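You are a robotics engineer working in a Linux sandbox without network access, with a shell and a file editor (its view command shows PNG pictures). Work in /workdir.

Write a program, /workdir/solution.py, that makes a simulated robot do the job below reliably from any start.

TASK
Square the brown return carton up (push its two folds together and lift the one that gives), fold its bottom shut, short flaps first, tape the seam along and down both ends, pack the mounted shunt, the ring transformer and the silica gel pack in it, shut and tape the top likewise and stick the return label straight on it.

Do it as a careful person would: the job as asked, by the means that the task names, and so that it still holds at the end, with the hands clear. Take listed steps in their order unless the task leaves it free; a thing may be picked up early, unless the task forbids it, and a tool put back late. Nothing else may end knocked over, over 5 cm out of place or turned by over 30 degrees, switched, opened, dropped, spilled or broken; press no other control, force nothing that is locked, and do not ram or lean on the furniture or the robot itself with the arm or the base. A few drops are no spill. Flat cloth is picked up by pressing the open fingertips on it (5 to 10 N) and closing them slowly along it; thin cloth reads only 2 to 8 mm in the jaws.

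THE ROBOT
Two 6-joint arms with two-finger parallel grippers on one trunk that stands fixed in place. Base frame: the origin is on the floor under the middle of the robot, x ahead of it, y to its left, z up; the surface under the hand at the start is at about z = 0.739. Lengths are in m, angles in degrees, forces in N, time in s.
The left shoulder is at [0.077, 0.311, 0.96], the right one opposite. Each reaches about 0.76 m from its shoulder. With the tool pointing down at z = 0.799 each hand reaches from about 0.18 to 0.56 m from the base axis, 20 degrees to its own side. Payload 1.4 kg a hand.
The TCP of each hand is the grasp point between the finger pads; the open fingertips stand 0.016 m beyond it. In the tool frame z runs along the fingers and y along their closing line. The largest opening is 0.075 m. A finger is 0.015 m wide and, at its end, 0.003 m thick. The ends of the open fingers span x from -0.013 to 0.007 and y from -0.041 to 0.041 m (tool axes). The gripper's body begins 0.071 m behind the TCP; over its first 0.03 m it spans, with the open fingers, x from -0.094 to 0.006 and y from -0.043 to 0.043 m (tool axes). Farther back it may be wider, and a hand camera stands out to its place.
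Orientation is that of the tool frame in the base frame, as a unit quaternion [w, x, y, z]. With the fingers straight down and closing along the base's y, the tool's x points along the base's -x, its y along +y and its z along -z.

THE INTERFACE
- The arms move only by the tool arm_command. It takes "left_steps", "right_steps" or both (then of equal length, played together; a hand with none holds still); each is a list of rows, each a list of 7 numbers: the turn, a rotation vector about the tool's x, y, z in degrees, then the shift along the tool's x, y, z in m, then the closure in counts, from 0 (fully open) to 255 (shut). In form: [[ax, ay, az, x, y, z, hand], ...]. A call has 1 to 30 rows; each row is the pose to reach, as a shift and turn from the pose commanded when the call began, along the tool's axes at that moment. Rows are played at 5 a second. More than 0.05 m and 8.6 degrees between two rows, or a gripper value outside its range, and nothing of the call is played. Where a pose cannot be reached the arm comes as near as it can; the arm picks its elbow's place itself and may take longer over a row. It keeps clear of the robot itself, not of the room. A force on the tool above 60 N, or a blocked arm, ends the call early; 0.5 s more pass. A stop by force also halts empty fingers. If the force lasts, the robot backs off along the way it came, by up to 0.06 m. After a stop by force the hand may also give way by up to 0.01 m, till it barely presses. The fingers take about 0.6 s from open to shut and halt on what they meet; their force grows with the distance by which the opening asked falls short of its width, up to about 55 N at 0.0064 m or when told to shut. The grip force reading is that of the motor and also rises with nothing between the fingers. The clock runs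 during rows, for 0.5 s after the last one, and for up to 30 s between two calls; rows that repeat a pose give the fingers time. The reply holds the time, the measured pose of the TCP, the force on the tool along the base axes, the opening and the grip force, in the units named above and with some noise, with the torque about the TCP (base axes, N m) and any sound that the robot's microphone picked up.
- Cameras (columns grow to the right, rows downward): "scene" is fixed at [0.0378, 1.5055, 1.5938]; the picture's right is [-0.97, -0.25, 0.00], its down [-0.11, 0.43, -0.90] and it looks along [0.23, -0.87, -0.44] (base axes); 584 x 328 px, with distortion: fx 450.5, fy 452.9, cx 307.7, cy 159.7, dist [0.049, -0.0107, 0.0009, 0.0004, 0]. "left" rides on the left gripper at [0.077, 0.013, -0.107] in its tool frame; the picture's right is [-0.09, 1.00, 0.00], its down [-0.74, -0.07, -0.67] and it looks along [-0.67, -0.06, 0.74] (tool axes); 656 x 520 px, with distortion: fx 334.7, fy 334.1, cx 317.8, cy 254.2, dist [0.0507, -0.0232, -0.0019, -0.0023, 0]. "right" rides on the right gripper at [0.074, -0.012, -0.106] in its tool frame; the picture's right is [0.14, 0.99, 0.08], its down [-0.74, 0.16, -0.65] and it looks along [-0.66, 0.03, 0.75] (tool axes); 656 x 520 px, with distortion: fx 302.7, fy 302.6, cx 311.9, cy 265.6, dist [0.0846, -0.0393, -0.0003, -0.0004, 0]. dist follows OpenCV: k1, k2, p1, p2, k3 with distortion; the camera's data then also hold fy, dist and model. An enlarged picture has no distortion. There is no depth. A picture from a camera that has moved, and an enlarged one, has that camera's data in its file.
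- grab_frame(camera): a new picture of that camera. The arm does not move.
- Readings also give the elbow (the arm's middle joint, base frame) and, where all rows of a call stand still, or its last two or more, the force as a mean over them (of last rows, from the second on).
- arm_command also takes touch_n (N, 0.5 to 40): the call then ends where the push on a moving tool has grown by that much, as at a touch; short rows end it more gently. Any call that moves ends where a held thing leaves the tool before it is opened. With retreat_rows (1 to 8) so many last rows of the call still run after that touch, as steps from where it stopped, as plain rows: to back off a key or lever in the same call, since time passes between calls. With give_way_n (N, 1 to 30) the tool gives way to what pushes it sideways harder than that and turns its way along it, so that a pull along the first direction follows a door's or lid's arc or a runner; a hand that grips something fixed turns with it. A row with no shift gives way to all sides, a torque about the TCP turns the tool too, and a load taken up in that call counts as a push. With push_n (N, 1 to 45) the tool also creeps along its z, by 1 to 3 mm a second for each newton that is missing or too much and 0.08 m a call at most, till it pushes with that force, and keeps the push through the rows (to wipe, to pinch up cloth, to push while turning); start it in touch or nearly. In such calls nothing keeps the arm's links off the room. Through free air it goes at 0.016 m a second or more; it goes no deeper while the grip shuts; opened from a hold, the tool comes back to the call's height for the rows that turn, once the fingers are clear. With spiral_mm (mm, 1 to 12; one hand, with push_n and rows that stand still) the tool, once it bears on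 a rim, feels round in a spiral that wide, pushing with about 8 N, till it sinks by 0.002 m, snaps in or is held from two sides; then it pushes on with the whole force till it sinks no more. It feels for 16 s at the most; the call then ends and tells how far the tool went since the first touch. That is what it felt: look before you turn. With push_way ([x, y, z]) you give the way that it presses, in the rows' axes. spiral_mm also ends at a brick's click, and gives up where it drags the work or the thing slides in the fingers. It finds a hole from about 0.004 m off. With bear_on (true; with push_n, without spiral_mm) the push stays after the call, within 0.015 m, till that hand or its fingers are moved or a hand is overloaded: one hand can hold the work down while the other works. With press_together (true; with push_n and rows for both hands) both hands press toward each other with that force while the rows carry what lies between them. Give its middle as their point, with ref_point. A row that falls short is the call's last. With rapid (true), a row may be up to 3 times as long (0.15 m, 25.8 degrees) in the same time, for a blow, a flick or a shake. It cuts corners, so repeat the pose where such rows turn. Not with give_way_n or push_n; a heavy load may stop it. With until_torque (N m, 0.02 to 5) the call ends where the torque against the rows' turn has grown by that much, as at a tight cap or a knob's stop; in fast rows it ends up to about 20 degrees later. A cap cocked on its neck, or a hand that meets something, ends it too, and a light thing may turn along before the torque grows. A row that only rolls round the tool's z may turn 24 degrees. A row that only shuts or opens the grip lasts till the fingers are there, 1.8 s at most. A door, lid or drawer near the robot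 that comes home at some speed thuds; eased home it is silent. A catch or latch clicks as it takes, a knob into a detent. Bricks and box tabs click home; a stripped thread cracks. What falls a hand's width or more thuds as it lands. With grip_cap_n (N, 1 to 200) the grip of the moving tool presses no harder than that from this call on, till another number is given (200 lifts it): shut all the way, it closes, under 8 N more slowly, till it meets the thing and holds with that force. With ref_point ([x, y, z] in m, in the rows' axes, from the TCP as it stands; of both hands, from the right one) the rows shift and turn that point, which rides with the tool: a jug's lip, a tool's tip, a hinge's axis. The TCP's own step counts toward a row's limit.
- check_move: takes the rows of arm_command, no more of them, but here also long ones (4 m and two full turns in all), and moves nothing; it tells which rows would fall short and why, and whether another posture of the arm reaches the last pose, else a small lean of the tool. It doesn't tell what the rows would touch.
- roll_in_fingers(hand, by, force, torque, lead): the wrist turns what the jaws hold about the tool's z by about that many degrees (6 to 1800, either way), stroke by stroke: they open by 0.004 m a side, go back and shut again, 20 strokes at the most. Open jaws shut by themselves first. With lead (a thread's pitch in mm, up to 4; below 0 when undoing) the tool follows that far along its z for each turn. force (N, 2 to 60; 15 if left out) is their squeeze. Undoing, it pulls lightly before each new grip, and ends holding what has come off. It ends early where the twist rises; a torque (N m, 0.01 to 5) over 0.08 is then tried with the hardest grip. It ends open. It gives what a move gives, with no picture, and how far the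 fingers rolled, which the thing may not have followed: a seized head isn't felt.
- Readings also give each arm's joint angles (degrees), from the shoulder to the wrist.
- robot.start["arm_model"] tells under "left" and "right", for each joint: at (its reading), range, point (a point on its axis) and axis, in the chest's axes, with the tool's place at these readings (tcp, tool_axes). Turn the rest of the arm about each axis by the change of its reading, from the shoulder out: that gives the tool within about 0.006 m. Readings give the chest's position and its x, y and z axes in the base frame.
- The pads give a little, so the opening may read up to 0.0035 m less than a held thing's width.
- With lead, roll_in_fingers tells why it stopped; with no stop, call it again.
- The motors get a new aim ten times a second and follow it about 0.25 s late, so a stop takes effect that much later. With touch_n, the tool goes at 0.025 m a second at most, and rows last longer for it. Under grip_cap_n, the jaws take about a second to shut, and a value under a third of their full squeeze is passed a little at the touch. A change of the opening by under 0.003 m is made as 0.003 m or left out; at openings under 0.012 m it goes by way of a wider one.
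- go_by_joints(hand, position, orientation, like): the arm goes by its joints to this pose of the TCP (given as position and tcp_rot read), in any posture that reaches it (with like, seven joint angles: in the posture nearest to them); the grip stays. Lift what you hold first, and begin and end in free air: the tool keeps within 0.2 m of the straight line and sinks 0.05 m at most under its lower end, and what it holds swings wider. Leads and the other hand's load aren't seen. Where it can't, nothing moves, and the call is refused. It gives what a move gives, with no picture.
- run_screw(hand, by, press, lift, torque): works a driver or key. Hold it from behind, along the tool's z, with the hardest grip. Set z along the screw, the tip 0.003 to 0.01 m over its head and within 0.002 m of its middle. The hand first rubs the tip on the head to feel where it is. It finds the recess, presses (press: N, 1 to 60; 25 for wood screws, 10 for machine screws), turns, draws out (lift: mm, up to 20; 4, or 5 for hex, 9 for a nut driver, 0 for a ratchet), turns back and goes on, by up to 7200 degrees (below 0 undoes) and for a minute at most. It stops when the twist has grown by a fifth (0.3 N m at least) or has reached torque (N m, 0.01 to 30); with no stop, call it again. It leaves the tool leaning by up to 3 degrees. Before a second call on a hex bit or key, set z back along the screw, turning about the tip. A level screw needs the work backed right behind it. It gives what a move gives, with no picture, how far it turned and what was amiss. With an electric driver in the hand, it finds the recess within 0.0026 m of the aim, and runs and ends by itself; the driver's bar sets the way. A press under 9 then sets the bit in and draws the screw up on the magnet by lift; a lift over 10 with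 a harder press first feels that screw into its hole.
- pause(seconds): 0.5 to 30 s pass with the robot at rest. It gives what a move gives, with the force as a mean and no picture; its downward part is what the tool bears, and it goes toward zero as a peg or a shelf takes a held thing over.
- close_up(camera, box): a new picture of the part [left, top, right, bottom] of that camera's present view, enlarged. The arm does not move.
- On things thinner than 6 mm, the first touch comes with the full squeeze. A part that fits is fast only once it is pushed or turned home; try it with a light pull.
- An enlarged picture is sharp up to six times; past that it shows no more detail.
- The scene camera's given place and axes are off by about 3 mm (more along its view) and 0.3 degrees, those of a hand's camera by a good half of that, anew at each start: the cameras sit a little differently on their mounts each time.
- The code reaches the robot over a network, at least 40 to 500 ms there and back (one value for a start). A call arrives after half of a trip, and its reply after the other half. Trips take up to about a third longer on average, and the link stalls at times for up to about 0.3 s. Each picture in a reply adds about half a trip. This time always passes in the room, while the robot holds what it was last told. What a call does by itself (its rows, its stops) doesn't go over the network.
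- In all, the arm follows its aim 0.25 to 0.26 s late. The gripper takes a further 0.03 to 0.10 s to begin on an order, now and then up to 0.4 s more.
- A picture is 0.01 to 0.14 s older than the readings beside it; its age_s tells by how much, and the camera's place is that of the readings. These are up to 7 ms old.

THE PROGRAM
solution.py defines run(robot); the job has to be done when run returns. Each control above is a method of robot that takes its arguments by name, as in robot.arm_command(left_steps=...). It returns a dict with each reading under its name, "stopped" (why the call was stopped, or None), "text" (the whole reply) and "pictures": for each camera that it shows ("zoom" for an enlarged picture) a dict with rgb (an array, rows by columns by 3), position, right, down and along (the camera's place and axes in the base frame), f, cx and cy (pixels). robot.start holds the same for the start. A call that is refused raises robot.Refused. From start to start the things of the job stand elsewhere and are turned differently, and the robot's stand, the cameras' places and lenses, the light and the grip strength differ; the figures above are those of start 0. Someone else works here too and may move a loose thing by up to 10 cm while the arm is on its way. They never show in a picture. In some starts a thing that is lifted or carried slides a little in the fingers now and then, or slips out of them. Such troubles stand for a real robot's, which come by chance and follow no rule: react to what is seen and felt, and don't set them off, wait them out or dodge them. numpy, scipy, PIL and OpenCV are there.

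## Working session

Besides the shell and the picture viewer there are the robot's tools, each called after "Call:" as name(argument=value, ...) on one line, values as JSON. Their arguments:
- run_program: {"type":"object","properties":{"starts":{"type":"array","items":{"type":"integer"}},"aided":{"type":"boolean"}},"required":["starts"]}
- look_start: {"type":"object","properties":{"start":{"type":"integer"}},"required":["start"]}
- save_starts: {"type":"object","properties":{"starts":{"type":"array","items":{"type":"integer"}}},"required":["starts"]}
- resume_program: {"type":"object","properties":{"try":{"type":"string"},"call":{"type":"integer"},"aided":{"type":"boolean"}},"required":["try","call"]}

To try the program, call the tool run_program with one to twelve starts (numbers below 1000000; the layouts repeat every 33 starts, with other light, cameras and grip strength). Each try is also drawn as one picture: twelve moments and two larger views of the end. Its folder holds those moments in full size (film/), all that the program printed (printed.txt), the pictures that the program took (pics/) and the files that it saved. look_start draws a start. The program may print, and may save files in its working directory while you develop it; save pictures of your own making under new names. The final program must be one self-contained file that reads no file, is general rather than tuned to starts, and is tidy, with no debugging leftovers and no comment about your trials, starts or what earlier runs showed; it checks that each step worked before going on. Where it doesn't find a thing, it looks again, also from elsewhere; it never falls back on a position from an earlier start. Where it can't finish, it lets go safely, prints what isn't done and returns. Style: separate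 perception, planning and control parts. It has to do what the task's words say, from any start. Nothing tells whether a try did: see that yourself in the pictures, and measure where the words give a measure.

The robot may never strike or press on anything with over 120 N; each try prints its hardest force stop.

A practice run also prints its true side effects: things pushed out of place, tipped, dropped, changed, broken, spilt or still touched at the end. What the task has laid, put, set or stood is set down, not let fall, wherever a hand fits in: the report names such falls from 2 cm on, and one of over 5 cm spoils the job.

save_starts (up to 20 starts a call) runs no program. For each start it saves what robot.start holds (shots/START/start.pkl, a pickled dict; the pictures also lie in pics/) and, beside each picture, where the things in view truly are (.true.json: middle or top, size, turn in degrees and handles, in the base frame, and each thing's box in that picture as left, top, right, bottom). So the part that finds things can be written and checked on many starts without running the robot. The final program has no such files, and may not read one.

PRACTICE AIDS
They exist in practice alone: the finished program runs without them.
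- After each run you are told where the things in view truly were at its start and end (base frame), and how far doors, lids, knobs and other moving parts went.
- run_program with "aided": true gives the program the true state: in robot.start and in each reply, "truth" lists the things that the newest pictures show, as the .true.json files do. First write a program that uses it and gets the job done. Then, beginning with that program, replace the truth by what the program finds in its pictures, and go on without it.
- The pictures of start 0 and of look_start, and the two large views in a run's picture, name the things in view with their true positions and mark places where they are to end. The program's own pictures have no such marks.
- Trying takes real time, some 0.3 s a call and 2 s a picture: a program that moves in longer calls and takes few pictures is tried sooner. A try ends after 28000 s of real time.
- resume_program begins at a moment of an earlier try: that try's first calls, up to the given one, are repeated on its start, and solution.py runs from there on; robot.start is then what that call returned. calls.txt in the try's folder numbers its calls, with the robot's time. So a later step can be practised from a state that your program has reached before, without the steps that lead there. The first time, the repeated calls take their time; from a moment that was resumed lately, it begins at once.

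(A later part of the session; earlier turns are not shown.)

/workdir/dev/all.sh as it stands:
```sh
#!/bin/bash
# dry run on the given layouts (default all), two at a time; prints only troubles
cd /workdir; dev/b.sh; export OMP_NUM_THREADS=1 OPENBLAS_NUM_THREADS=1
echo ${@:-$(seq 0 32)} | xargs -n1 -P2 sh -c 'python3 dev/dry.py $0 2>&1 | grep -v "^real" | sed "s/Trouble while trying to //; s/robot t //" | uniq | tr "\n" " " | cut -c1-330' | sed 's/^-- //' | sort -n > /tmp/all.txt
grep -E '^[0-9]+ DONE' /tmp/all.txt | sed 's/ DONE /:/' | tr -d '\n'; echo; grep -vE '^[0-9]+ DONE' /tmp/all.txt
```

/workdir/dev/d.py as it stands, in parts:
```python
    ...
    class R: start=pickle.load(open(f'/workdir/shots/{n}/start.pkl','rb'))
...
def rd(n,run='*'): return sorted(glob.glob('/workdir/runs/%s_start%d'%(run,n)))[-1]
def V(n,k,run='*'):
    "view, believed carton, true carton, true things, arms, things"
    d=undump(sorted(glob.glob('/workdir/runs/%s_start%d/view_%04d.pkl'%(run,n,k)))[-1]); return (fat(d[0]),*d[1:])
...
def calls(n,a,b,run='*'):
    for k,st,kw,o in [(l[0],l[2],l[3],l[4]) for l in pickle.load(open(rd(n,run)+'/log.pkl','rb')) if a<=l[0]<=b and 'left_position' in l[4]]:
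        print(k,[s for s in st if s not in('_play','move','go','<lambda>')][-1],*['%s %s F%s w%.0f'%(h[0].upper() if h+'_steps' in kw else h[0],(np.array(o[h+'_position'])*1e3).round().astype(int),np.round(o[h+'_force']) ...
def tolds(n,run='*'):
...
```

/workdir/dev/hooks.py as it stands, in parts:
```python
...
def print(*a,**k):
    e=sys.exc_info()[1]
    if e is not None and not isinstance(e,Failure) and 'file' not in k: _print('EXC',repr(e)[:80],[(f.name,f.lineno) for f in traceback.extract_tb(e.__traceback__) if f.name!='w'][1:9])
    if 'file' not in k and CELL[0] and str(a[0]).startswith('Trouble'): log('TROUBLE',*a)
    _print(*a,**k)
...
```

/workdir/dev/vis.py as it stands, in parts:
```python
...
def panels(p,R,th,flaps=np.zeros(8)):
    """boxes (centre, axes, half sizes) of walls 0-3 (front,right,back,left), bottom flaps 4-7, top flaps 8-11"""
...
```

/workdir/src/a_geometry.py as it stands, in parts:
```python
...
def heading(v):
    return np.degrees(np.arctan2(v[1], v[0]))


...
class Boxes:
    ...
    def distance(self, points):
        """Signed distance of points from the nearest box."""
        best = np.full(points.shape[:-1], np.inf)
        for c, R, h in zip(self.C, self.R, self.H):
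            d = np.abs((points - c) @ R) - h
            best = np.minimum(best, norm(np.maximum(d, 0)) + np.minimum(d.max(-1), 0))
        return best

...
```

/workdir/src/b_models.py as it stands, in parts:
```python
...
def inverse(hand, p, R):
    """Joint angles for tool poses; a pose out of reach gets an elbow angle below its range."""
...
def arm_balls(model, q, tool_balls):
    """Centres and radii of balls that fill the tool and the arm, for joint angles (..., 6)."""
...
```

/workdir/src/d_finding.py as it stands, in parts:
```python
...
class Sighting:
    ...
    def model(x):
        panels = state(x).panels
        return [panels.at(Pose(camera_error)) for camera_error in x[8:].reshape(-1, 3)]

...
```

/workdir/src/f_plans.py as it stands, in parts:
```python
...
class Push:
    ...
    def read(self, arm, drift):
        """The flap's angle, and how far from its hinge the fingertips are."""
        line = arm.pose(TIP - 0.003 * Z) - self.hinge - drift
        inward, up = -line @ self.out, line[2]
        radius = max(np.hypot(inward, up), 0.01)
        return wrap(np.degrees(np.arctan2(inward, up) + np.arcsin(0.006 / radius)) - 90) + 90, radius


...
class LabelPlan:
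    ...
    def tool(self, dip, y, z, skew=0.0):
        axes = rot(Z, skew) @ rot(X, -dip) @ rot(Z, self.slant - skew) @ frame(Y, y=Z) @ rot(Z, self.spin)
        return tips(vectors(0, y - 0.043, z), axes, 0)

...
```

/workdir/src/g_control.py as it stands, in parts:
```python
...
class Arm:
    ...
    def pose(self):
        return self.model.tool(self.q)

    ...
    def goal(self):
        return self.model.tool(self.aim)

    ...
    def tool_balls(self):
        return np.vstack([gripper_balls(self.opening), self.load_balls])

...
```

```bash
cd /workdir && cat src/i_handling.py src/k_job.py
```

```text
# ======================================================================== control: handling loose things


def load(arm, thing):
    """Note that a hand holds a thing."""
    balls, grip = thing.balls(), thing.grip
    middle = grip.local(balls[:, :3].mean(0))
    arm.carry(np.column_stack([grip.local(balls[:, :3]), balls[:, 3]]), thing.build.weight, middle,
              grip.local(ROLLER) if thing.name == GUN else middle)


def holds(cell, thing):
    """Tell by the fingers' opening whether a thing is in the hand. If not, it is taken to lie below."""
    arm = cell.bot[thing.hand]
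    if 0.7 * thing.width() < arm.opening < thing.width() + 0.012:
        return True
    if thing.grip is not None:
        pose = arm.pose * thing.grip.inverse()
        thing.pose = Pose([*pose.p[:2], thing.home.p[2]], rot(Z, heading(pose.R[:, 0])))
    thing.grip, thing.lost = None, True
    arm.carry()
    return False


def check_hold(cell, thing):
    if not holds(cell, thing):
        raise Failure('the %s is not in the hand' % thing.name)


def pick(cell, thing, grips, k):
    """Take a thing from the table. Tells whether it still lay where it was expected."""
    bot, hand = cell.bot, thing.hand
    bot.grip(hand, closure(grips.opening))
    cell.travel(hand, thing.pose * grips.taken[k] + 0.07 * Z)
    if not cell.glance(thing):
        before = thing.pose
        cell.see(thing)
        if norm(thing.pose.p - before.p) > 0.012 or thing.pose.angle_to(before) > 8:
            return False
        cell.travel(hand, thing.pose * grips.taken[k] + 0.07 * Z)
    pose = thing.pose * grips.taken[k]
    bot.go(hand, pose + 0.04 * Z, pose, pace=0.01)
    bot.settle(hand)
    bot.grip(hand, SHUT, thing.build.squeeze)
    check_hold(cell, thing)
    thing.grip = grips.held[k]
    load(bot[hand], thing)
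    bot.go(hand, pose + 0.07 * Z, pace=0.01)
    check_hold(cell, thing)
    return True


def set_down(cell, thing, pose, way_out, gap):
    """Lower what a hand holds till it rests, open by a gap and draw back."""
    bot, hand = cell.bot, thing.hand
    check_hold(cell, thing)
    bot.go(hand, pose + 0.003 * Z, pace=0.008)
    bot[hand].carry()
    bot.go(hand, pose)
    bot.grip(hand, closure(bot[hand].opening + gap))
    thing.pose, thing.grip = pose * thing.grip.inverse(), None
    bot.go(hand, *way_out)


def put(cell, thing, place):
    pose = place * thing.grip
    cell.travel(thing.hand, pose + 0.06 * Z)
    set_down(cell, thing, pose, [pose + 0.07 * Z], 0.025)


def pull(cell, thing, hook, force=4.0):
    """Press on a thing and draw it nearer. Tells whether it came along.

    The hand is braced for as much drag as there turns out to be, so that this doesn't tilt it off its pad."""
    bot, hand, before = cell.bot, thing.hand, thing.pose
    way, opening = plan_pull(cell, thing, force, hook)
    bot.grip(hand, closure(opening))
    cell.travel(hand, way[0])
    bot.settle(hand)
    bot.settle(hand, way[1], 0.003)
    thing.lost, drag = True, 0.35 * force * unit(way[2].p - way[1].p)
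    bot.go(hand, Step(way[1], force=-force * Z), Step(way[1], force=drag - force * Z), pace=0.008)
    for _ in range(4):
        bot.go(hand, Step(way[2], force=drag - force * Z), pace=0.008)
        lag = (way[2].p - bot[hand].pose.p) * [1, 1, 0]
        if norm(lag) < 0.007:
            break
        drag = drag + 110 * lag
        drag /= max(1, norm(drag) / force)
    bot.go(hand, Step(way[2] - lag, force=-force * Z), Step(way[2] - lag, force=0 * Z), way[3], pace=0.008)
    thing.pose = before + 0.8 * (way[2].p - lag - way[1].p) * [1, 1, 0]
    cell.see(thing)
    return norm(thing.pose.p - before.p) > 0.025


def make_ready(cell, thing, grips, wanted, zone=Boxes()):
    """Bring a thing to lie outside a zone and so that one of the wanted grips can take it. Gives that grip."""
    checked = hook = False
    for _ in range(8):
        now = grip_scores(cell, thing, grips)
        if np.isfinite((now + wanted).max()) and not in_zone(thing, zone):
            return (now + wanted).argmax()
        if np.isfinite(now.max()):
            k, place = plan_parking(cell, thing, grips, now, wanted, zone)
            if pick(cell, thing, grips, k):
                put(cell, thing, place)
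        elif not checked:
            cell.see(thing)
            checked = True
        elif not pull(cell, thing, hook):
            hook = not hook
    raise Failure('the %s cannot be brought within reach' % thing.name)


def fetch(cell, thing, grips, wanted):
    """Take a thing with one of the wanted grips, and give that."""
    for _ in range(3):
        k = make_ready(cell, thing, grips, wanted)
        if pick(cell, thing, grips, k):
            return k
    raise Failure('the %s does not stay in its place' % thing.name)


def clear_zone(cell, zone):
    """Move the goods and the gun out of a zone."""
    for thing in sorted(cell.things.values(), key=lambda t: norm(t.pose.p - arm_base(t.hand))):
        if thing.name != LABEL and in_zone(thing, zone):
            grips = Grips(thing)
            make_ready(cell, thing, grips, upright_scores(grips), zone)


def let_go(cell):
    """Stop pressing, draw both hands back as far as they can go, and put down what they hold."""
    bot = cell.bot
    bot.pause(1.0)
    held = [thing for thing in cell.things.values() if thing.grip is not None and holds(cell, thing)]
    busy = [arm for arm in bot.arms.values() if not arm.idle]
    for arm in busy:
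        arm.bearing, arm.aim = False, np.clip(arm.q, JOINT_LOW + 4, JOINT_HIGH - 4)
    if busy:
        with contextlib.suppress(Failure):
            bot.move({arm.hand: [Step(arm.goal, force=0 * Z)] for arm in busy})
    for arm in busy:
        if all(thing.hand != arm.hand for thing in held):
            arm.carry()
            bot.grip(arm.hand, min(arm.grip, closure(arm.opening + 0.025)))
        with contextlib.suppress(Failure):
            bot.go(arm.hand, Step(plan_retreat(cell, arm.hand), force=0 * Z))
        arm.idle = True
    for thing in held:
        put(cell, thing, plan_putting(cell, thing))
        bot[thing.hand].idle = True


def look_anew(cell):
    """Find the carton and what has been lost. Goods that turn out to lie in the carton stay there."""
    if cell.things:
        cell.see_carton()
    for thing in [thing for thing in cell.things.values() if thing.lost]:
        packing = thing.name in GOODS and cell.carton.upper_end == TOP
        if not (packing and (cell.find_inside(thing) or cell.within_walls(thing))):
            cell.see(thing)
        if packing and cell.within_walls(thing):
            cell.note_packed(thing)


# ======================================================================== the job


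def pack(cell, name):
    if name in cell.packed:
        return
    bot, thing, hand = cell.bot, cell.things[name], BUILDS[name].hand
    set_up(cell, TOP, PACKING)
    grips = Grips(thing)
    scores, poses = plan_packing(cell, thing, grips)
    pose = poses[fetch(cell, thing, grips, np.where(scores > scores.max() - 1.2, 2 * scores, -np.inf))]
    way = plan_descent(cell, hand, pose, thing.width() + 0.01)
    cell.travel(hand, way[0])
    cell.check_carton(hand)
    check_hold(cell, thing)
    bot.go(hand, *way[1:-1], pace=0.01)
    set_down(cell, thing, pose, way[-2::-1], 0.01)
    thing.lost = True
    cell.see_carton()
    if not cell.find_inside(thing):
        print('The %s was set down in the carton, but is not seen clearly there.' % name)
    cell.note_packed(thing)


def lay_label(cell):
    bot, label, hand = cell.bot, cell.things[LABEL], BUILDS[LABEL].hand
    bot[hand].carry()
    cell.see(label)
    plan = LabelPlan(cell, label)
    before, at, above = plan.peeling()
    bot.grip(hand, closure(plan.OPENING))
    cell.travel(hand, before)
    bot.settle(hand)
    bot.settle(hand, at)
    bot.grip(hand, SHUT)
    bot.go(hand, above, pace=0.006)
    cell.rest(OTHER[hand])
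    way = plan.laying()
    bot[hand].carry(plan.balls())
    cell.travel(hand, way[0])
    bot[hand].carry()
    bot.settle(hand)
    bot.go(hand, *way[1:], pace=0.006)
    parting = [Step(plan.parting(*stage), grip=closure(stage[3])) for stage in plan.PARTING]
    bot.go(hand, *parting[:-1], pace=0.006, hold=3)
    bot.go(hand, parting[-1], pace=0.006)
    cell.see_carton()


def find_label(cell):
    """Where the label lies on the carton, or None."""
    top = seam_of(cell.carton).p
    for hand in HANDS * 2:
        sighting = find_thing(STUCK_LABEL, [cell.watch(hand, top, 0.32)], top[2], top, 0.1)
        if sighting and sighting.visible > 0.85:
            return sighting.pose
    return None


def press_label(cell, place, force=4.0):
    for arm in cell.bot.arms.values():
        arm.carry(point=TIP)
    hand, dabs = plan_dabs(cell, place, force)
    approach(cell, hand, dabs[0], 0)
    for dab in dabs[1:-1]:
        cell.bot.go(hand, dab + 0.012 * Z, dab, Step(dab, force=-force * Z), Step(dab, force=0 * Z), dab + 0.012 * Z, pace=0.008)
    cell.bot.go(hand, dabs[-1])
    cell.see_carton()


def stick_label(cell):
    place = find_label(cell)
    if place is None:
        lay_label(cell)
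        place = find_label(cell)
    if place is None:
        raise Failure('the label is not on the carton')
    press_label(cell, place)


def clear_gun_place(cell):
    """Slide the carton off the place where the gun was found. Tells whether that is free."""
    def gap():
        gun = cell.things[GUN]
        return cell.carton.panels.distance(gun.home(gun.balls()[:, :3])).min()

    for _ in range(3):
        if gap() < 0.07:
            drag_carton(cell, cell.carton.middle + (0.11 - gap()) * Y, 0.0, 7.0)
    return gap() > 0.04


def put_gun_back(cell):
    gun = cell.things[GUN]
    if norm(gun.pose.p - gun.home.p) > 0.02 or gun.pose.angle_to(gun.home) > 15:
        if clear_gun_place(cell):
            grips = Grips(gun)
            wanted, places = plan_return(cell, gun, grips)
            put(cell, gun, places[fetch(cell, gun, grips, wanted)])
        else:
            print('The tape gun is left beside the carton, which stands in its place.')
    cell.rest(*HANDS)


STEPS = (('find the things', Workcell.survey),
         ('square the carton up', square_up),
         ('fold the short bottom flaps', fold_short_flaps, BOTTOM),
         ('fold the long bottom flaps', fold_long_flaps, BOTTOM),
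         ('tape the bottom', tape_seam),
         ('turn the carton over', set_up, TOP, PACKING),
         *(('pack the ' + name, pack, name) for name in GOODS),
         ('fold the short top flaps', fold_short_flaps, TOP),
         ('fold the long top flaps', fold_long_flaps, TOP),
         ('tape the top', tape_seam),
         ('stick the label on', stick_label),
         ('put the tape gun back', put_gun_back))


def attempt(cell, name, step, *arguments):
    """Do one step. After a failure let go, look anew and try again. Tells whether it was done."""
    for k in range(8):
        try:
            if k:
                let_go(cell)
                look_anew(cell)
            step(cell, *arguments)
            return True
        except Exception as failure:
            print('Trouble while trying to %s: %s.' % (name, failure))
    return False


def run(robot):
    cell = Workcell(robot)
    for k, step in enumerate(STEPS):
        if not attempt(cell, *step):
            attempt(cell, 'let go', let_go)
            print('Not done: %s.' % ', '.join(name for name, *_ in STEPS[k:]))
            return
    print('The carton is packed, taped and labelled.')
```

```bash
cd /workdir && (dev/all.sh > /tmp/all_out.txt 2>&1 &) ; python3 -c "
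exec(open('/workdir/dev/d.py').read())
calls(136,449,464,'076')
"
```

```text
449 follow L [ 377  -10 1009] F[-3  6 -3] w45 r [ 274 -380 1033] F[ 4 -1  3] w32 
451 follow L [ 392   31 1024] F[ 0  0 -4] w45 r [ 274 -380 1033] F[3 0 3] w32 
453 pause l [ 391   31 1024] F[-1  0 -3] w45 r [ 274 -380 1033] F[3 0 3] w32 
454 grip L [ 391   31 1024] F[ 1 -3 -1] w75 r [ 274 -380 1033] F[3 0 3] w32 
455 follow L [467 241 940] F[ 0 -1  1] w75 r [ 274 -380 1033] F[4 0 2] w32 
456 follow L [462 380 846] F[-1 -1  1] w75 r [ 274 -380 1033] F[4 0 2] w32 
458 pick L [462 379 776] F[0 1 2] w75 r [ 274 -380 1033] F[ 4 -1  2] w32 
459 grip L [462 379 776] F[2 0 2] w57 r [ 274 -380 1033] F[ 4 -1  1] w32 
460 pick L [460 383 825] F[ 0  0 -9] w57 r [ 274 -380 1033] F[5 0 1] w32 
461 follow L [418  -4 972] F[ 5 -1 -7] w57 r [ 274 -380 1033] F[ 3 -1  2] w32 
462 anchor l [418  -4 972] F[ 6  0 -6] w57 r [ 274 -380 1033] F[3 0 2] w32 
464 pause l [418  -4 972] F[ 6 -1 -6] w57 r [ 274 -380 1033] F[ 4 -1  3] w32 
```

```bash
cd /workdir && cat dev/d.py dev/v.py; ls runs/076_start136 | head -5; ls runs/076_start136 | grep -E "_(44[0-9]|45[0-9]|46[0-9])"; cat runs/076_start136/ckpts.txt
```

```text
import sys,glob,json,pickle,time
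from PIL import Image
exec(''.join(open(f).read() for f in sorted(glob.glob('/workdir/src/*.py'))))
exec(open('/workdir/dev/hooks.py').read())
def loadpic(f):
    c=json.load(open(f[:-4]+'.json')); c['rgb']=np.array(Image.open(f).convert('RGB')); return c
def save(im,f='/workdir/dev/m.png'): Image.fromarray(im).save(f)
def truth(n):
    T={}
    for f in glob.glob(f'/workdir/shots/{n}/pics/*.true.json'):
        d=json.load(open(f)); d=d.get('things',d) if isinstance(d,dict) else d
        for t in d: T[t['name'].replace('brown return carton ','')]=t
    return T
def mont(ims,cols,sc=1):
    ims=[cv2.resize(i,None,fx=sc,fy=sc,interpolation=cv2.INTER_AREA if sc<1 else cv2.INTER_CUBIC) for i in ims]
    h=max(i.shape[0] for i in ims);w=max(i.shape[1] for i in ims); M=np.zeros((-(-len(ims)//cols)*h,cols*w,3),np.uint8)
    for k,i in enumerate(ims): r,c=divmod(k,cols); M[r*h:r*h+i.shape[0],c*w:c*w+i.shape[1]]=i
    save(M)
def start_views(n):
    class R: start=pickle.load(open(f'/workdir/shots/{n}/start.pkl','rb'))
    b=Control(R); return b,{c:b.view(c,R.start['pictures'][c]) for c in('scene','left','right')}
def rd(n,run='*'): return sorted(glob.glob('/workdir/runs/%s_start%d'%(run,n)))[-1]
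def V(n,k,run='*'):
    "view, believed carton, true carton, true things, arms, things"
    d=undump(sorted(glob.glob('/workdir/runs/%s_start%d/view_%04d.pkl'%(run,n,k)))[-1]); return (fat(d[0]),*d[1:])
def draw(im,v,boxes,col=(0,255,0)):
    for c in boxes.corners():
        if v.depth(c).min()>.02:
            p=v.project(c).astype(int)
            for i,j in itertools.combinations(range(8),2):
                if bin(i^j).count('1')==1 and (i&1 or boxes.H[:,2].max()>.003): cv2.line(im,tuple(map(int,p[i])),tuple(map(int,p[j])),col,1)
    return im
def tag(im,t): im=np.ascontiguousarray(im); cv2.putText(im,str(t),(4,30),0,1,(255,255,0),2); return im
def calls(n,a,b,run='*'):
    for k,st,kw,o in [(l[0],l[2],l[3],l[4]) for l in pickle.load(open(rd(n,run)+'/log.pkl','rb')) if a<=l[0]<=b and 'left_position' in l[4]]:
        print(k,[s for s in st if s not in('_play','move','go','<lambda>')][-1],*['%s %s F%s w%.0f'%(h[0].upper() if h+'_steps' in kw else h[0],(np.array(o[h+'_position'])*1e3).round().astype(int),np.round(o[h+'_force']).astype(int),o[h+'_grip_width']*1e3) for h in HANDS],o.get('heard',''))
def tolds(n,run='*'):
    "call -> (told poses, reply)"
    T={}; out={}
    for k,f,st,kw,o in pickle.load(open(rd(n,run)+'/log.pkl','rb')):
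        if f=='go_by_joints': w,x,y,z=kw['orientation']; T[kw['hand']]=Pose(kw['position'],Rotation.from_quat([x,y,z,w]).as_matrix())
        rows={h:Pose.row([T[h]*Pose(r[3:6],turn_matrix(r[:3])) for r in kw[h+'_steps']]) for h in T if h+'_steps' in kw}
        T.update({h:r[-1] for h,r in rows.items()}); out[k]=(dict(T),o,rows)
    return out
# v.py start cols scale calls...  (views of the newest run; prefix s = snap)
exec(open('/workdir/dev/d.py').read())
ims=[]; n=int(sys.argv[1])
for a in sys.argv[4:]:
    if ':' in a: n,a=a.split(':'); n=int(n)
    if a[0]=='s':
        for f in sorted(glob.glob(rd(n)+'/snap_*%s*.jpg'%a[1:])): im=np.array(Image.open(f)); ims.append(tag(cv2.resize(im,(656,int(656*im.shape[0]/im.shape[1]))),f.split('snap_')[1][:-4]))
    else:
        v,c,*_=V(n,int(a.rstrip('c'))); im=v.rgb.copy()
        if a[-1]=='c': draw(im,v,c.panels)
        h,w=im.shape[:2]; an=np.degrees(np.arctan2(v.pose.R[2,0],-v.pose.R[2,1])); ims.append(tag(cv2.warpAffine(im,cv2.getRotationMatrix2D((w/2,h/2),180*(abs(an)>90),1),(w,h)),'%d:%s'%(n,a)))
mont(ims,int(sys.argv[2]),float(sys.argv[3]))
1.ckpt
10.ckpt
11.ckpt
12.ckpt
13.ckpt
1 66 177.8 24.507211676810535 58.582232137229106 41.30095728048033 57.159379489114365 115.52222058162879 -95.23839086534791 -6.576824616921961 52.02671455134794 37.394842903116455 78.058293095806 106.30590464931413 -94.34255008441437
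2 107 274.6 10.65431717929359 -19.94043497982662 101.4798525365719 67.11096668786219 72.44747837801411 -56.60734608549497 19.68622214263368 19.866709903666244 59.39496592983039 78.5794376763408 62.42831113056101 -43.62514292593882
3 204 489.4 31.75341089886354 -21.488750515717108 81.3024520139948 75.99868541448997 81.05465980966098 -37.01027152047537 52.71246596151894 -18.106597585144083 85.56281379331253 70.23973515696144 103.17680578391165 -56.24320084375171
4 294 703.5 -14.024987089834616 9.06444463626481 105.55069987095365 62.8989276845529 21.569638152343344 106.09472584346499 27.855578736745013 -11.92735522860997 85.22368066934266 69.10920616560364 87.13441562866745 -64.93584611621878
5 366 869.4 29.29091183218088 -15.895347578949577 103.54169523450894 49.42152102584643 74.52878194841126 -83.58112857584999 0.6069486149070225 29.82708602218749 63.35283874001048 68.58832363519326 42.506274930013404 -106.74330621897079
6 423 997.8 23.856291331425002 -13.034333874811443 84.70406536328748 75.75854587031166 75.90191751654137 -56.05173081583912 9.136132197432117 9.430466580601802 72.03291699568636 80.79837223777977 57.53689341066564 -41.97714852619722
7 453 1062.7 51.247097094315734 24.0347259870999 70.59854674870823 77.15687172151249 107.05017812737884 -101.71599055395961 -17.2571054904517 -3.0818815041856316 94.93201021929042 84.05285404627271 90.04792885221666 -17.258819831895945
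8 550 1292.0 53.06603277788886 21.19117317853302 69.77733665196769 77.85438851910128 93.23119672892715 -103.70424589884854 -17.226542764305847 -3.0419191797428593 95.0209131910022 83.8145986033015 90.01618437827479 -17.227137124688348
9 587 1382.2 54.070122298964606 14.311789773789695 84.08192438046201 71.48873874654875 104.27722692476372 -79.5696499831077 -17.141036782743203 -2.9230164350151386 94.71239304432558 84.1137113752962 90.05622133772995 -17.143047682013282
10 661 1528.5 19.000772865333825 -27.978638035744616 112.11761670102712 53.597830507197926 69.92783176062504 -98.4848461112569 40.80636835508069 -13.145109650700018 87.9281132354381 69.31813454757092 89.87436693327274 -92.3287051883228
11 748 1706.0 -5.400535479784289 33.817358830912184 74.05719021120116 78.99273334112337 30.999557999761613 16.64088500924225 -4.082611311387819 17.968673133352876 72.16567543228754 80.67788558854683 53.03161345469198 -23.435216897786848
12 817 1860.8 29.361638105327827 2.3876882990338397 92.38219113970948 54.55723948772033 72.80343228647959 -47.56062787803131 -8.250087470669394 50.16906559710521 59.053046620838984 81.53892517889992 46.76961327362606 108.92164209245125
13 876 2033.2 22.23361800542481 13.42261516051797 74.84075101134745 69.46857697280771 67.35383116297653 -45.25505258892915 0.9671223052217677 18.044928641928546 70.28276181447775 80.6750530733246 60.661352246355506 -30.56997797734319
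14 905 2098.8 -16.937869908574132 -3.095538986337735 95.07380754161571 84.03463619320326 90.1041181581946 -16.94149405623544 -17.06366537398307 -3.3251760834258977 95.3339819435408 83.78482569567574 90.02392451149315 -17.17925020438575
```

```bash
cd /workdir && cat src/e_planning.py
```

```text
# ======================================================================== planning: clearance and ways

ROBOT_BODY = (Boxes.between([-.1, -.5, .825], [.163, .5, .895]) + Boxes.between([-.2, -.07, 0], [.03, .07, 1.8])
              + Boxes.between([.02, .25, .89], [.11, .35, .98]) + Boxes.between([.02, -.35, .89], [.11, -.25, .98]))


class Space:
    """What one arm, with what it holds, has to keep clear of."""

    def __init__(self, model, tool_balls, obstacles, other_balls):
        self.model, self.tool_balls = model, tool_balls
        self.obstacles, self.other_balls = obstacles + ROBOT_BODY, other_balls

    def clearance(self, q):
        centres, radii = arm_balls(self.model, np.atleast_2d(q), self.tool_balls)
        gap = (self.obstacles.distance(centres) - radii).min(1)
        if self.other_balls is not None:
            others, other_radii = self.other_balls
            square = (centres ** 2).sum(2)[..., None] + (others ** 2).sum(1) - 2 * centres @ others.T
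            gap = np.minimum(gap, (np.sqrt(np.maximum(square, 0)) - radii[:, None] - other_radii).min((1, 2)) - 0.01)
        return gap

    def find_way(self, start, goal, margin=0.025):
        """Joint angles along a free way: straight if that is free, else by two growing trees."""
        ends = np.array([start, goal])
        end_gaps = np.minimum(self.clearance(ends) - 0.003, margin)

        def free(a, b):
            q = np.linspace(a, b, int(np.abs(b - a).max() / 2.5) + 2)
            from_ends = np.abs(q[:, None] - ends).max(2)
            return np.all(self.clearance(q) >= np.minimum((end_gaps + 0.0012 * np.maximum(from_ends - 2, 0)).min(1), margin))

        if free(start, goal):
            return [start, goal]
        rng = np.random.default_rng(0)
        low = np.maximum(ends.min(0) - [30, 50, 50, 50, 40, 40], JOINT_LOW + [3, 3, 15, 3, 12, 3])
        high = np.minimum(ends.max(0) + [30, 20, 30, 50, 40, 40], JOINT_HIGH - [3, 3, 12, 3, 12, 3])
        trees = [[[start]], [[goal]]]
        for k in range(700):
            grown, other = trees[k % 2], trees[1 - k % 2]
            target = rng.uniform(low, high)
            branch = min(grown, key=lambda b: norm(b[-1] - target))
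            node = branch[-1] + (target - branch[-1]) * min(1, rng.uniform(10, 60) / norm(target - branch[-1]))
            if not free(branch[-1], node):
                continue
            grown.append(branch + [node])
            meeting = min(other, key=lambda b: norm(b[-1] - node))
            if free(node, meeting[-1]):
                way = grown[-1] + meeting[::-1]
                return shorten(way if k % 2 == 0 else way[::-1], free, rng)
        if margin > 0.01:
            return self.find_way(start, goal, margin - 0.008)
        raise Failure('no free way for the %s arm' % self.model.hand)


def shorten(way, free, rng):
    for _ in range(30):
        if len(way) < 3:
            break
        i, j = sorted(rng.choice(len(way) - 1, 2, replace=False))
        a, b = (way[k] + rng.choice([rng.uniform(), end]) * (way[k + 1] - way[k]) for k, end in ((i, 0), (j, 1)))
        if free(a, b):
            way = way[:i + 1] + [a, b] + way[j + 1:]
            way = [q for k, q in enumerate(way) if k == 0 or norm(q - way[k - 1]) > 1e-6]
    return way


def varied_postures(postures, start, count, spares):
    """Some of these postures that differ most, in a handy order, and a few more to spare."""
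    chosen, tour = [np.argmin(norm(postures - start))], [start]
    while len(chosen) < count + spares:
        chosen.append(np.argmax(norm((postures[:, None] - postures[chosen]) * [2, 1.5, 1.5, 1, 1, .6]).min(1)))
    first = chosen[:count]
    while first:
        tour.append(postures[first.pop(np.argmin(norm(postures[first] - tour[-1])))])
    return tour[1:] + list(postures[chosen[count:]])


class Step:
    """A tool pose to reach, with the closure and the force that the tool is to exert there (None: as before)."""

    def __init__(self, pose, grip=None, force=None):
        self.pose, self.grip, self.force = pose, grip, force


def ball_gaps(a, b):
    """Least distance between two sets of balls, for any leading indices."""
    square = (a[0] ** 2).sum(-1)[..., None] + (b[0] ** 2).sum(-1)[..., None, :] - 2 * a[0] @ np.swapaxes(b[0], -1, -2)
    return (np.sqrt(np.maximum(square, 0)) - a[1][:, None] - b[1]).min((-1, -2))


def merit(value, enough):
    """Up to 1 for a margin that is large enough, and far below 0 for one that is used up."""
    return np.minimum(value / enough, 1) + 3 * np.minimum(value / enough - 0.2, 0)


class Options:
    """The best of many ways (n x m poses) that one hand could take.

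    The whole arm keeps clear of `room`. All of it but the last `bare` metres of the fingers keeps clear of `work`,
    which is given once or for each of the m stages. `forces` are those that the tool is to exert at the stages.
    `index`, `score` and `ways` list the best ones; `scores` rates all, with minus infinity for those that won't do."""

    def __init__(self, arm, ways, room, work=Boxes(), cost=0.0, opening=0.0, forces=np.zeros(3), bare=0.035, keep=50, least=0):
        q = arm.model.joints(ways)
        asked = q + arm.twist(q, np.asarray(forces), arm.point) + arm.twist(q, arm.weight * Z, arm.middle)
        jump = np.abs(np.diff(q, axis=1, prepend=q[:, :1])).max(2)
        margin = np.min([joint_margin(q), joint_margin(asked), 75 - jump], (0, 2))
        score = merit(margin, 15) - cost
        best = np.argsort(-score)[:max(1, min(15 * keep, (margin > 0).sum()))]
        tool = np.vstack([gripper_balls(opening), arm.load_balls])
        centres, radii = arm_balls(arm.model, q[best], tool)
        counted = np.ones(len(radii), bool)
        counted[:len(tool)] = tool[:, 2] < TIP[2] - bare
        counted[len(tool) - len(arm.load_balls):len(tool)] = bare == 0
        stages = [work] * q.shape[1] if isinstance(work, Boxes) else work
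        work_gap = np.min([(w.distance(centres[:, k, counted]) - radii[counted]).min(1) for k, w in enumerate(stages)], 0)
        room_gap = ((room + ROBOT_BODY).distance(centres) - radii).min((1, 2))
        score = score[best] + 2 * merit(room_gap, 0.025) + 2 * merit(work_gap, 0.012)
        self.scores = np.full(len(q), -np.inf)
        self.scores[best] = np.where((margin[best] > least) & (np.minimum(room_gap, work_gap) > -0.002), score, -np.inf)
        kept = np.argsort(-score)[:keep]
        self.index, self.score, self.ways = best[kept], score[kept], ways[best[kept]]
        self.margins = np.column_stack([margin[self.index], 1e3 * room_gap[kept], 1e3 * work_gap[kept]])
        self.true = centres[kept], radii
        self.told = arm_balls(arm.model.as_read(), asked[self.index], gripper_balls(opening))

    def beside(self, other, enough):
        """The best pair of ways for both hands: its score and its rank among the options of each hand."""
        gaps = np.array([np.minimum(ball_gaps((self.true[0][k], self.true[1]), other.true),
                                    ball_gaps((self.told[0][k], self.told[1]), other.told) - 0.01).min(1)
                         for k in range(len(self.index))])
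        score = self.score[:, None] + other.score + 2 * merit(gaps, enough)
        i, j = np.unravel_index(score.argmax(), score.shape)
        self.gap = gaps[i, j]
        return score[i, j], i, j
```

```bash
cd /workdir && ls runs/076_start136 | grep -E "view_04[4-8]|snap" | tr '\n' ' '; python3 -c "
exec(open('/workdir/dev/d.py').read())
for f in sorted(glob.glob(rd(136)+'/view_04[4-8]*')):
    k=int(f[-8:-4]); v,c,tc,tt,arms,th=V(136,k)
    print(k,v.camera,np.round(c.middle,3),None if tc is None else np.round(tc.middle,3), None if tc is None else np.round(heading(tc.pose.R[:,0])))
"; python3 dev/v.py 136 3 0.6 450c 452c 457c 463c
```

```text
snap_0346_down_the_wall.jpg snap_0798_down_the_wall.jpg view_0445.pkl view_0447.pkl view_0450.pkl view_0452.pkl view_0457.pkl view_0463.pkl view_0474.pkl view_0476.pkl view_0478.pkl view_0480.pkl view_0484.pkl view_0489.pkl 445 left [0.428 0.033 0.8  ] [0.428 0.028 0.8  ] 53.0
447 right [0.428 0.033 0.8  ] [0.428 0.028 0.8  ] 53.0
450 left [0.427 0.027 0.8  ] [0.428 0.028 0.8  ] 53.0
452 left [0.427 0.027 0.8  ] [0.428 0.028 0.8  ] 53.0
457 left [0.427 0.027 0.8  ] [0.428 0.028 0.8  ] 53.0
463 left [0.427 0.027 0.8  ] [ 0.325 -0.115  0.8  ] 59.0
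474 left [0.427 0.027 0.8  ] [ 0.325 -0.115  0.8  ] 59.0
476 right [0.427 0.027 0.8  ] [ 0.325 -0.115  0.8  ] 59.0
478 left [ 0.324 -0.115  0.8  ] [ 0.325 -0.115  0.8  ] 59.0
480 right [ 0.324 -0.115  0.8  ] [ 0.326 -0.115  0.8  ] 59.0
484 left [ 0.324 -0.117  0.8  ] [ 0.325 -0.115  0.8  ] 59.0
489 right [ 0.324 -0.117  0.8  ] [ 0.327 -0.116  0.8  ] 59.0
```

View /workdir/dev/m.png

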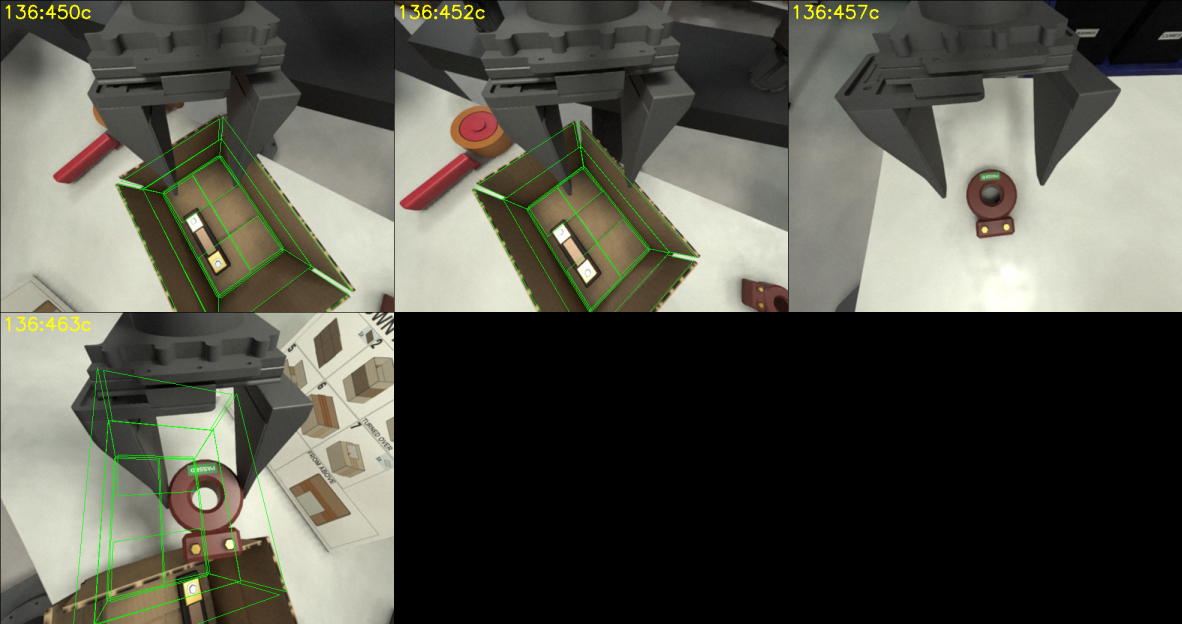

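```bash
cd /workdir && cat > /tmp/t1.py <<'E'
exec(open('/workdir/dev/d.py').read())
n=136
v,c,tc,tt,arms,th=V(n,463)
print(type(arms), arms.keys() if hasattr(arms,'keys') else None)
T=tolds(n)
arm=arms['left']
print(type(arm), [k for k in vars(arm)])
for call in (460,461):
    told,o,rows=T[call]
    r=rows['left']
    q=np.array([inverse('left',r[k].p,r[k].R) for k in range(len(r.p))])
    P=arm.model.tool(q)
    cen,rad=arm_balls(arm.model,q,arm.tool_balls())
    gap=(c.panels.distance(cen)-rad).min(1)
    for k in range(len(q)): print(call,k,np.round(r.p[k],3),np.round(P.p[k],3),round(gap[k]*1e3))
    print('read',o['left_position'])
print('pose',arm.pose.p,'goal',arm.goal.p,'weight',arm.weight,'spring',arm.spring, arm.q-arm.aim)
print([ (k,np.round(t.p,3)) if hasattr(t,'p') else (k,t) for k,t in tt.items()] if hasattr(tt,'items') else tt)
E
python3 /tmp/t1.py; cat /tmp/all_out.txt
```

```text
<class 'dict'> dict_keys(['left', 'right'])Traceback (most recent call last):
  File "/tmp/t1.py", line 7, in <module>
    print(type(arm), [k for k in vars(arm)])
                                 ~~~~^^^^^
TypeError: vars() argument must have __dict__ attribute
```

```bash
cd /workdir && sed -n '/^class Build/,$p;/^BUILDS/,$p' src/b_models.py | awk '!s[$0]++ || /^$/' | head -90
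```

```text
class Build:
    """A kind of loose thing: its boxes and balls, its weight, and where, how wide and how hard it is gripped."""

    def __init__(self, hand, boxes, balls=(), weight=0.0, spot=np.zeros(3), width=0.0, squeeze=200, turns=(0,), shifts=(0,)):
        self.hand, self.boxes, self.balls = hand, sum((Boxes.between(*b) for b in boxes), Boxes()), np.reshape(balls, (-1, 4))
        self.weight, self.spot, self.width, self.squeeze = weight, np.array(spot), width, squeeze
        self.turns, self.shifts = turns, shifts


BUILDS = {
    SHUNT: Build('left', [([-.0625, -.018, 0], [.0625, .018, .031])], [[x, 0, .016, .019] for x in np.linspace(-.048, .048, 5)],
                 2.0, [0, 0, .003], .036, 40),
    RING: Build('left', [([-.028, -.028, 0], [.028, .028, .037]), ([-.019, .024, 0], [.019, .044, .037])],
                ring_of_balls(0, 0, .018, .01, .02) + [[0, .028, .018, .02]], 1.5, [0, 0, .011], .056, 30, (50, 70, 90, 110, 130)),
    SILICA: Build('left', [([-.0425, -.026, 0], [.0425, .026, .028])],
                  [[x, y, .014, .016] for x in (-.028, 0, .028) for y in (-.012, .012)], 0.5, [0, 0, .006], .052, 12,
                  shifts=(0, -.02, .02)),
    GUN: Build('right', [([-.154, -.029, -.022], [-.02, -.006, .022]), ([-.02, -.046, -.029], [.088, .062, .029]),
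                         ([.088, -.063, -.029], [.154, -.02, .027])],
               [[x, -.0175, 0, .024] for x in (-.135, -.1, -.065, -.03)] + ring_of_balls(.034, .008, 0, .028, .031)
               + [[.105, -.04, 0, .027], [.135, -.045, 0, .027]], 4.2, [-.05, -.0175, -.0115], .022),
    LABEL: Build('right', [([-.06, -.04, -.075], [.06, .085, 0]), ([-.038, -.057, -.004], [.038, -.04, 0])],
                 [[x, y, -.03, .027] for x in (-.037, 0, .037) for y in (-.025, .02, .062)])}




class Thing:
    """A loose thing as it was last seen or put. `grip` is the tool's pose on it while it is held."""


    def __init__(self, name, pose, scale=1.0):
        self.name, self.build, self.hand = name, BUILDS[name], BUILDS[name].hand
        self.pose, self.home, self.scale, self.grip, self.lost = pose, pose, scale, None, False


    def boxes(self):
        boxes = self.build.boxes
        return Boxes(boxes.C * self.scale, boxes.R, boxes.H * self.scale).at(self.pose)


    def balls(self):
        return self.build.balls * self.scale


    def width(self):
        return self.build.width * self.scale
```

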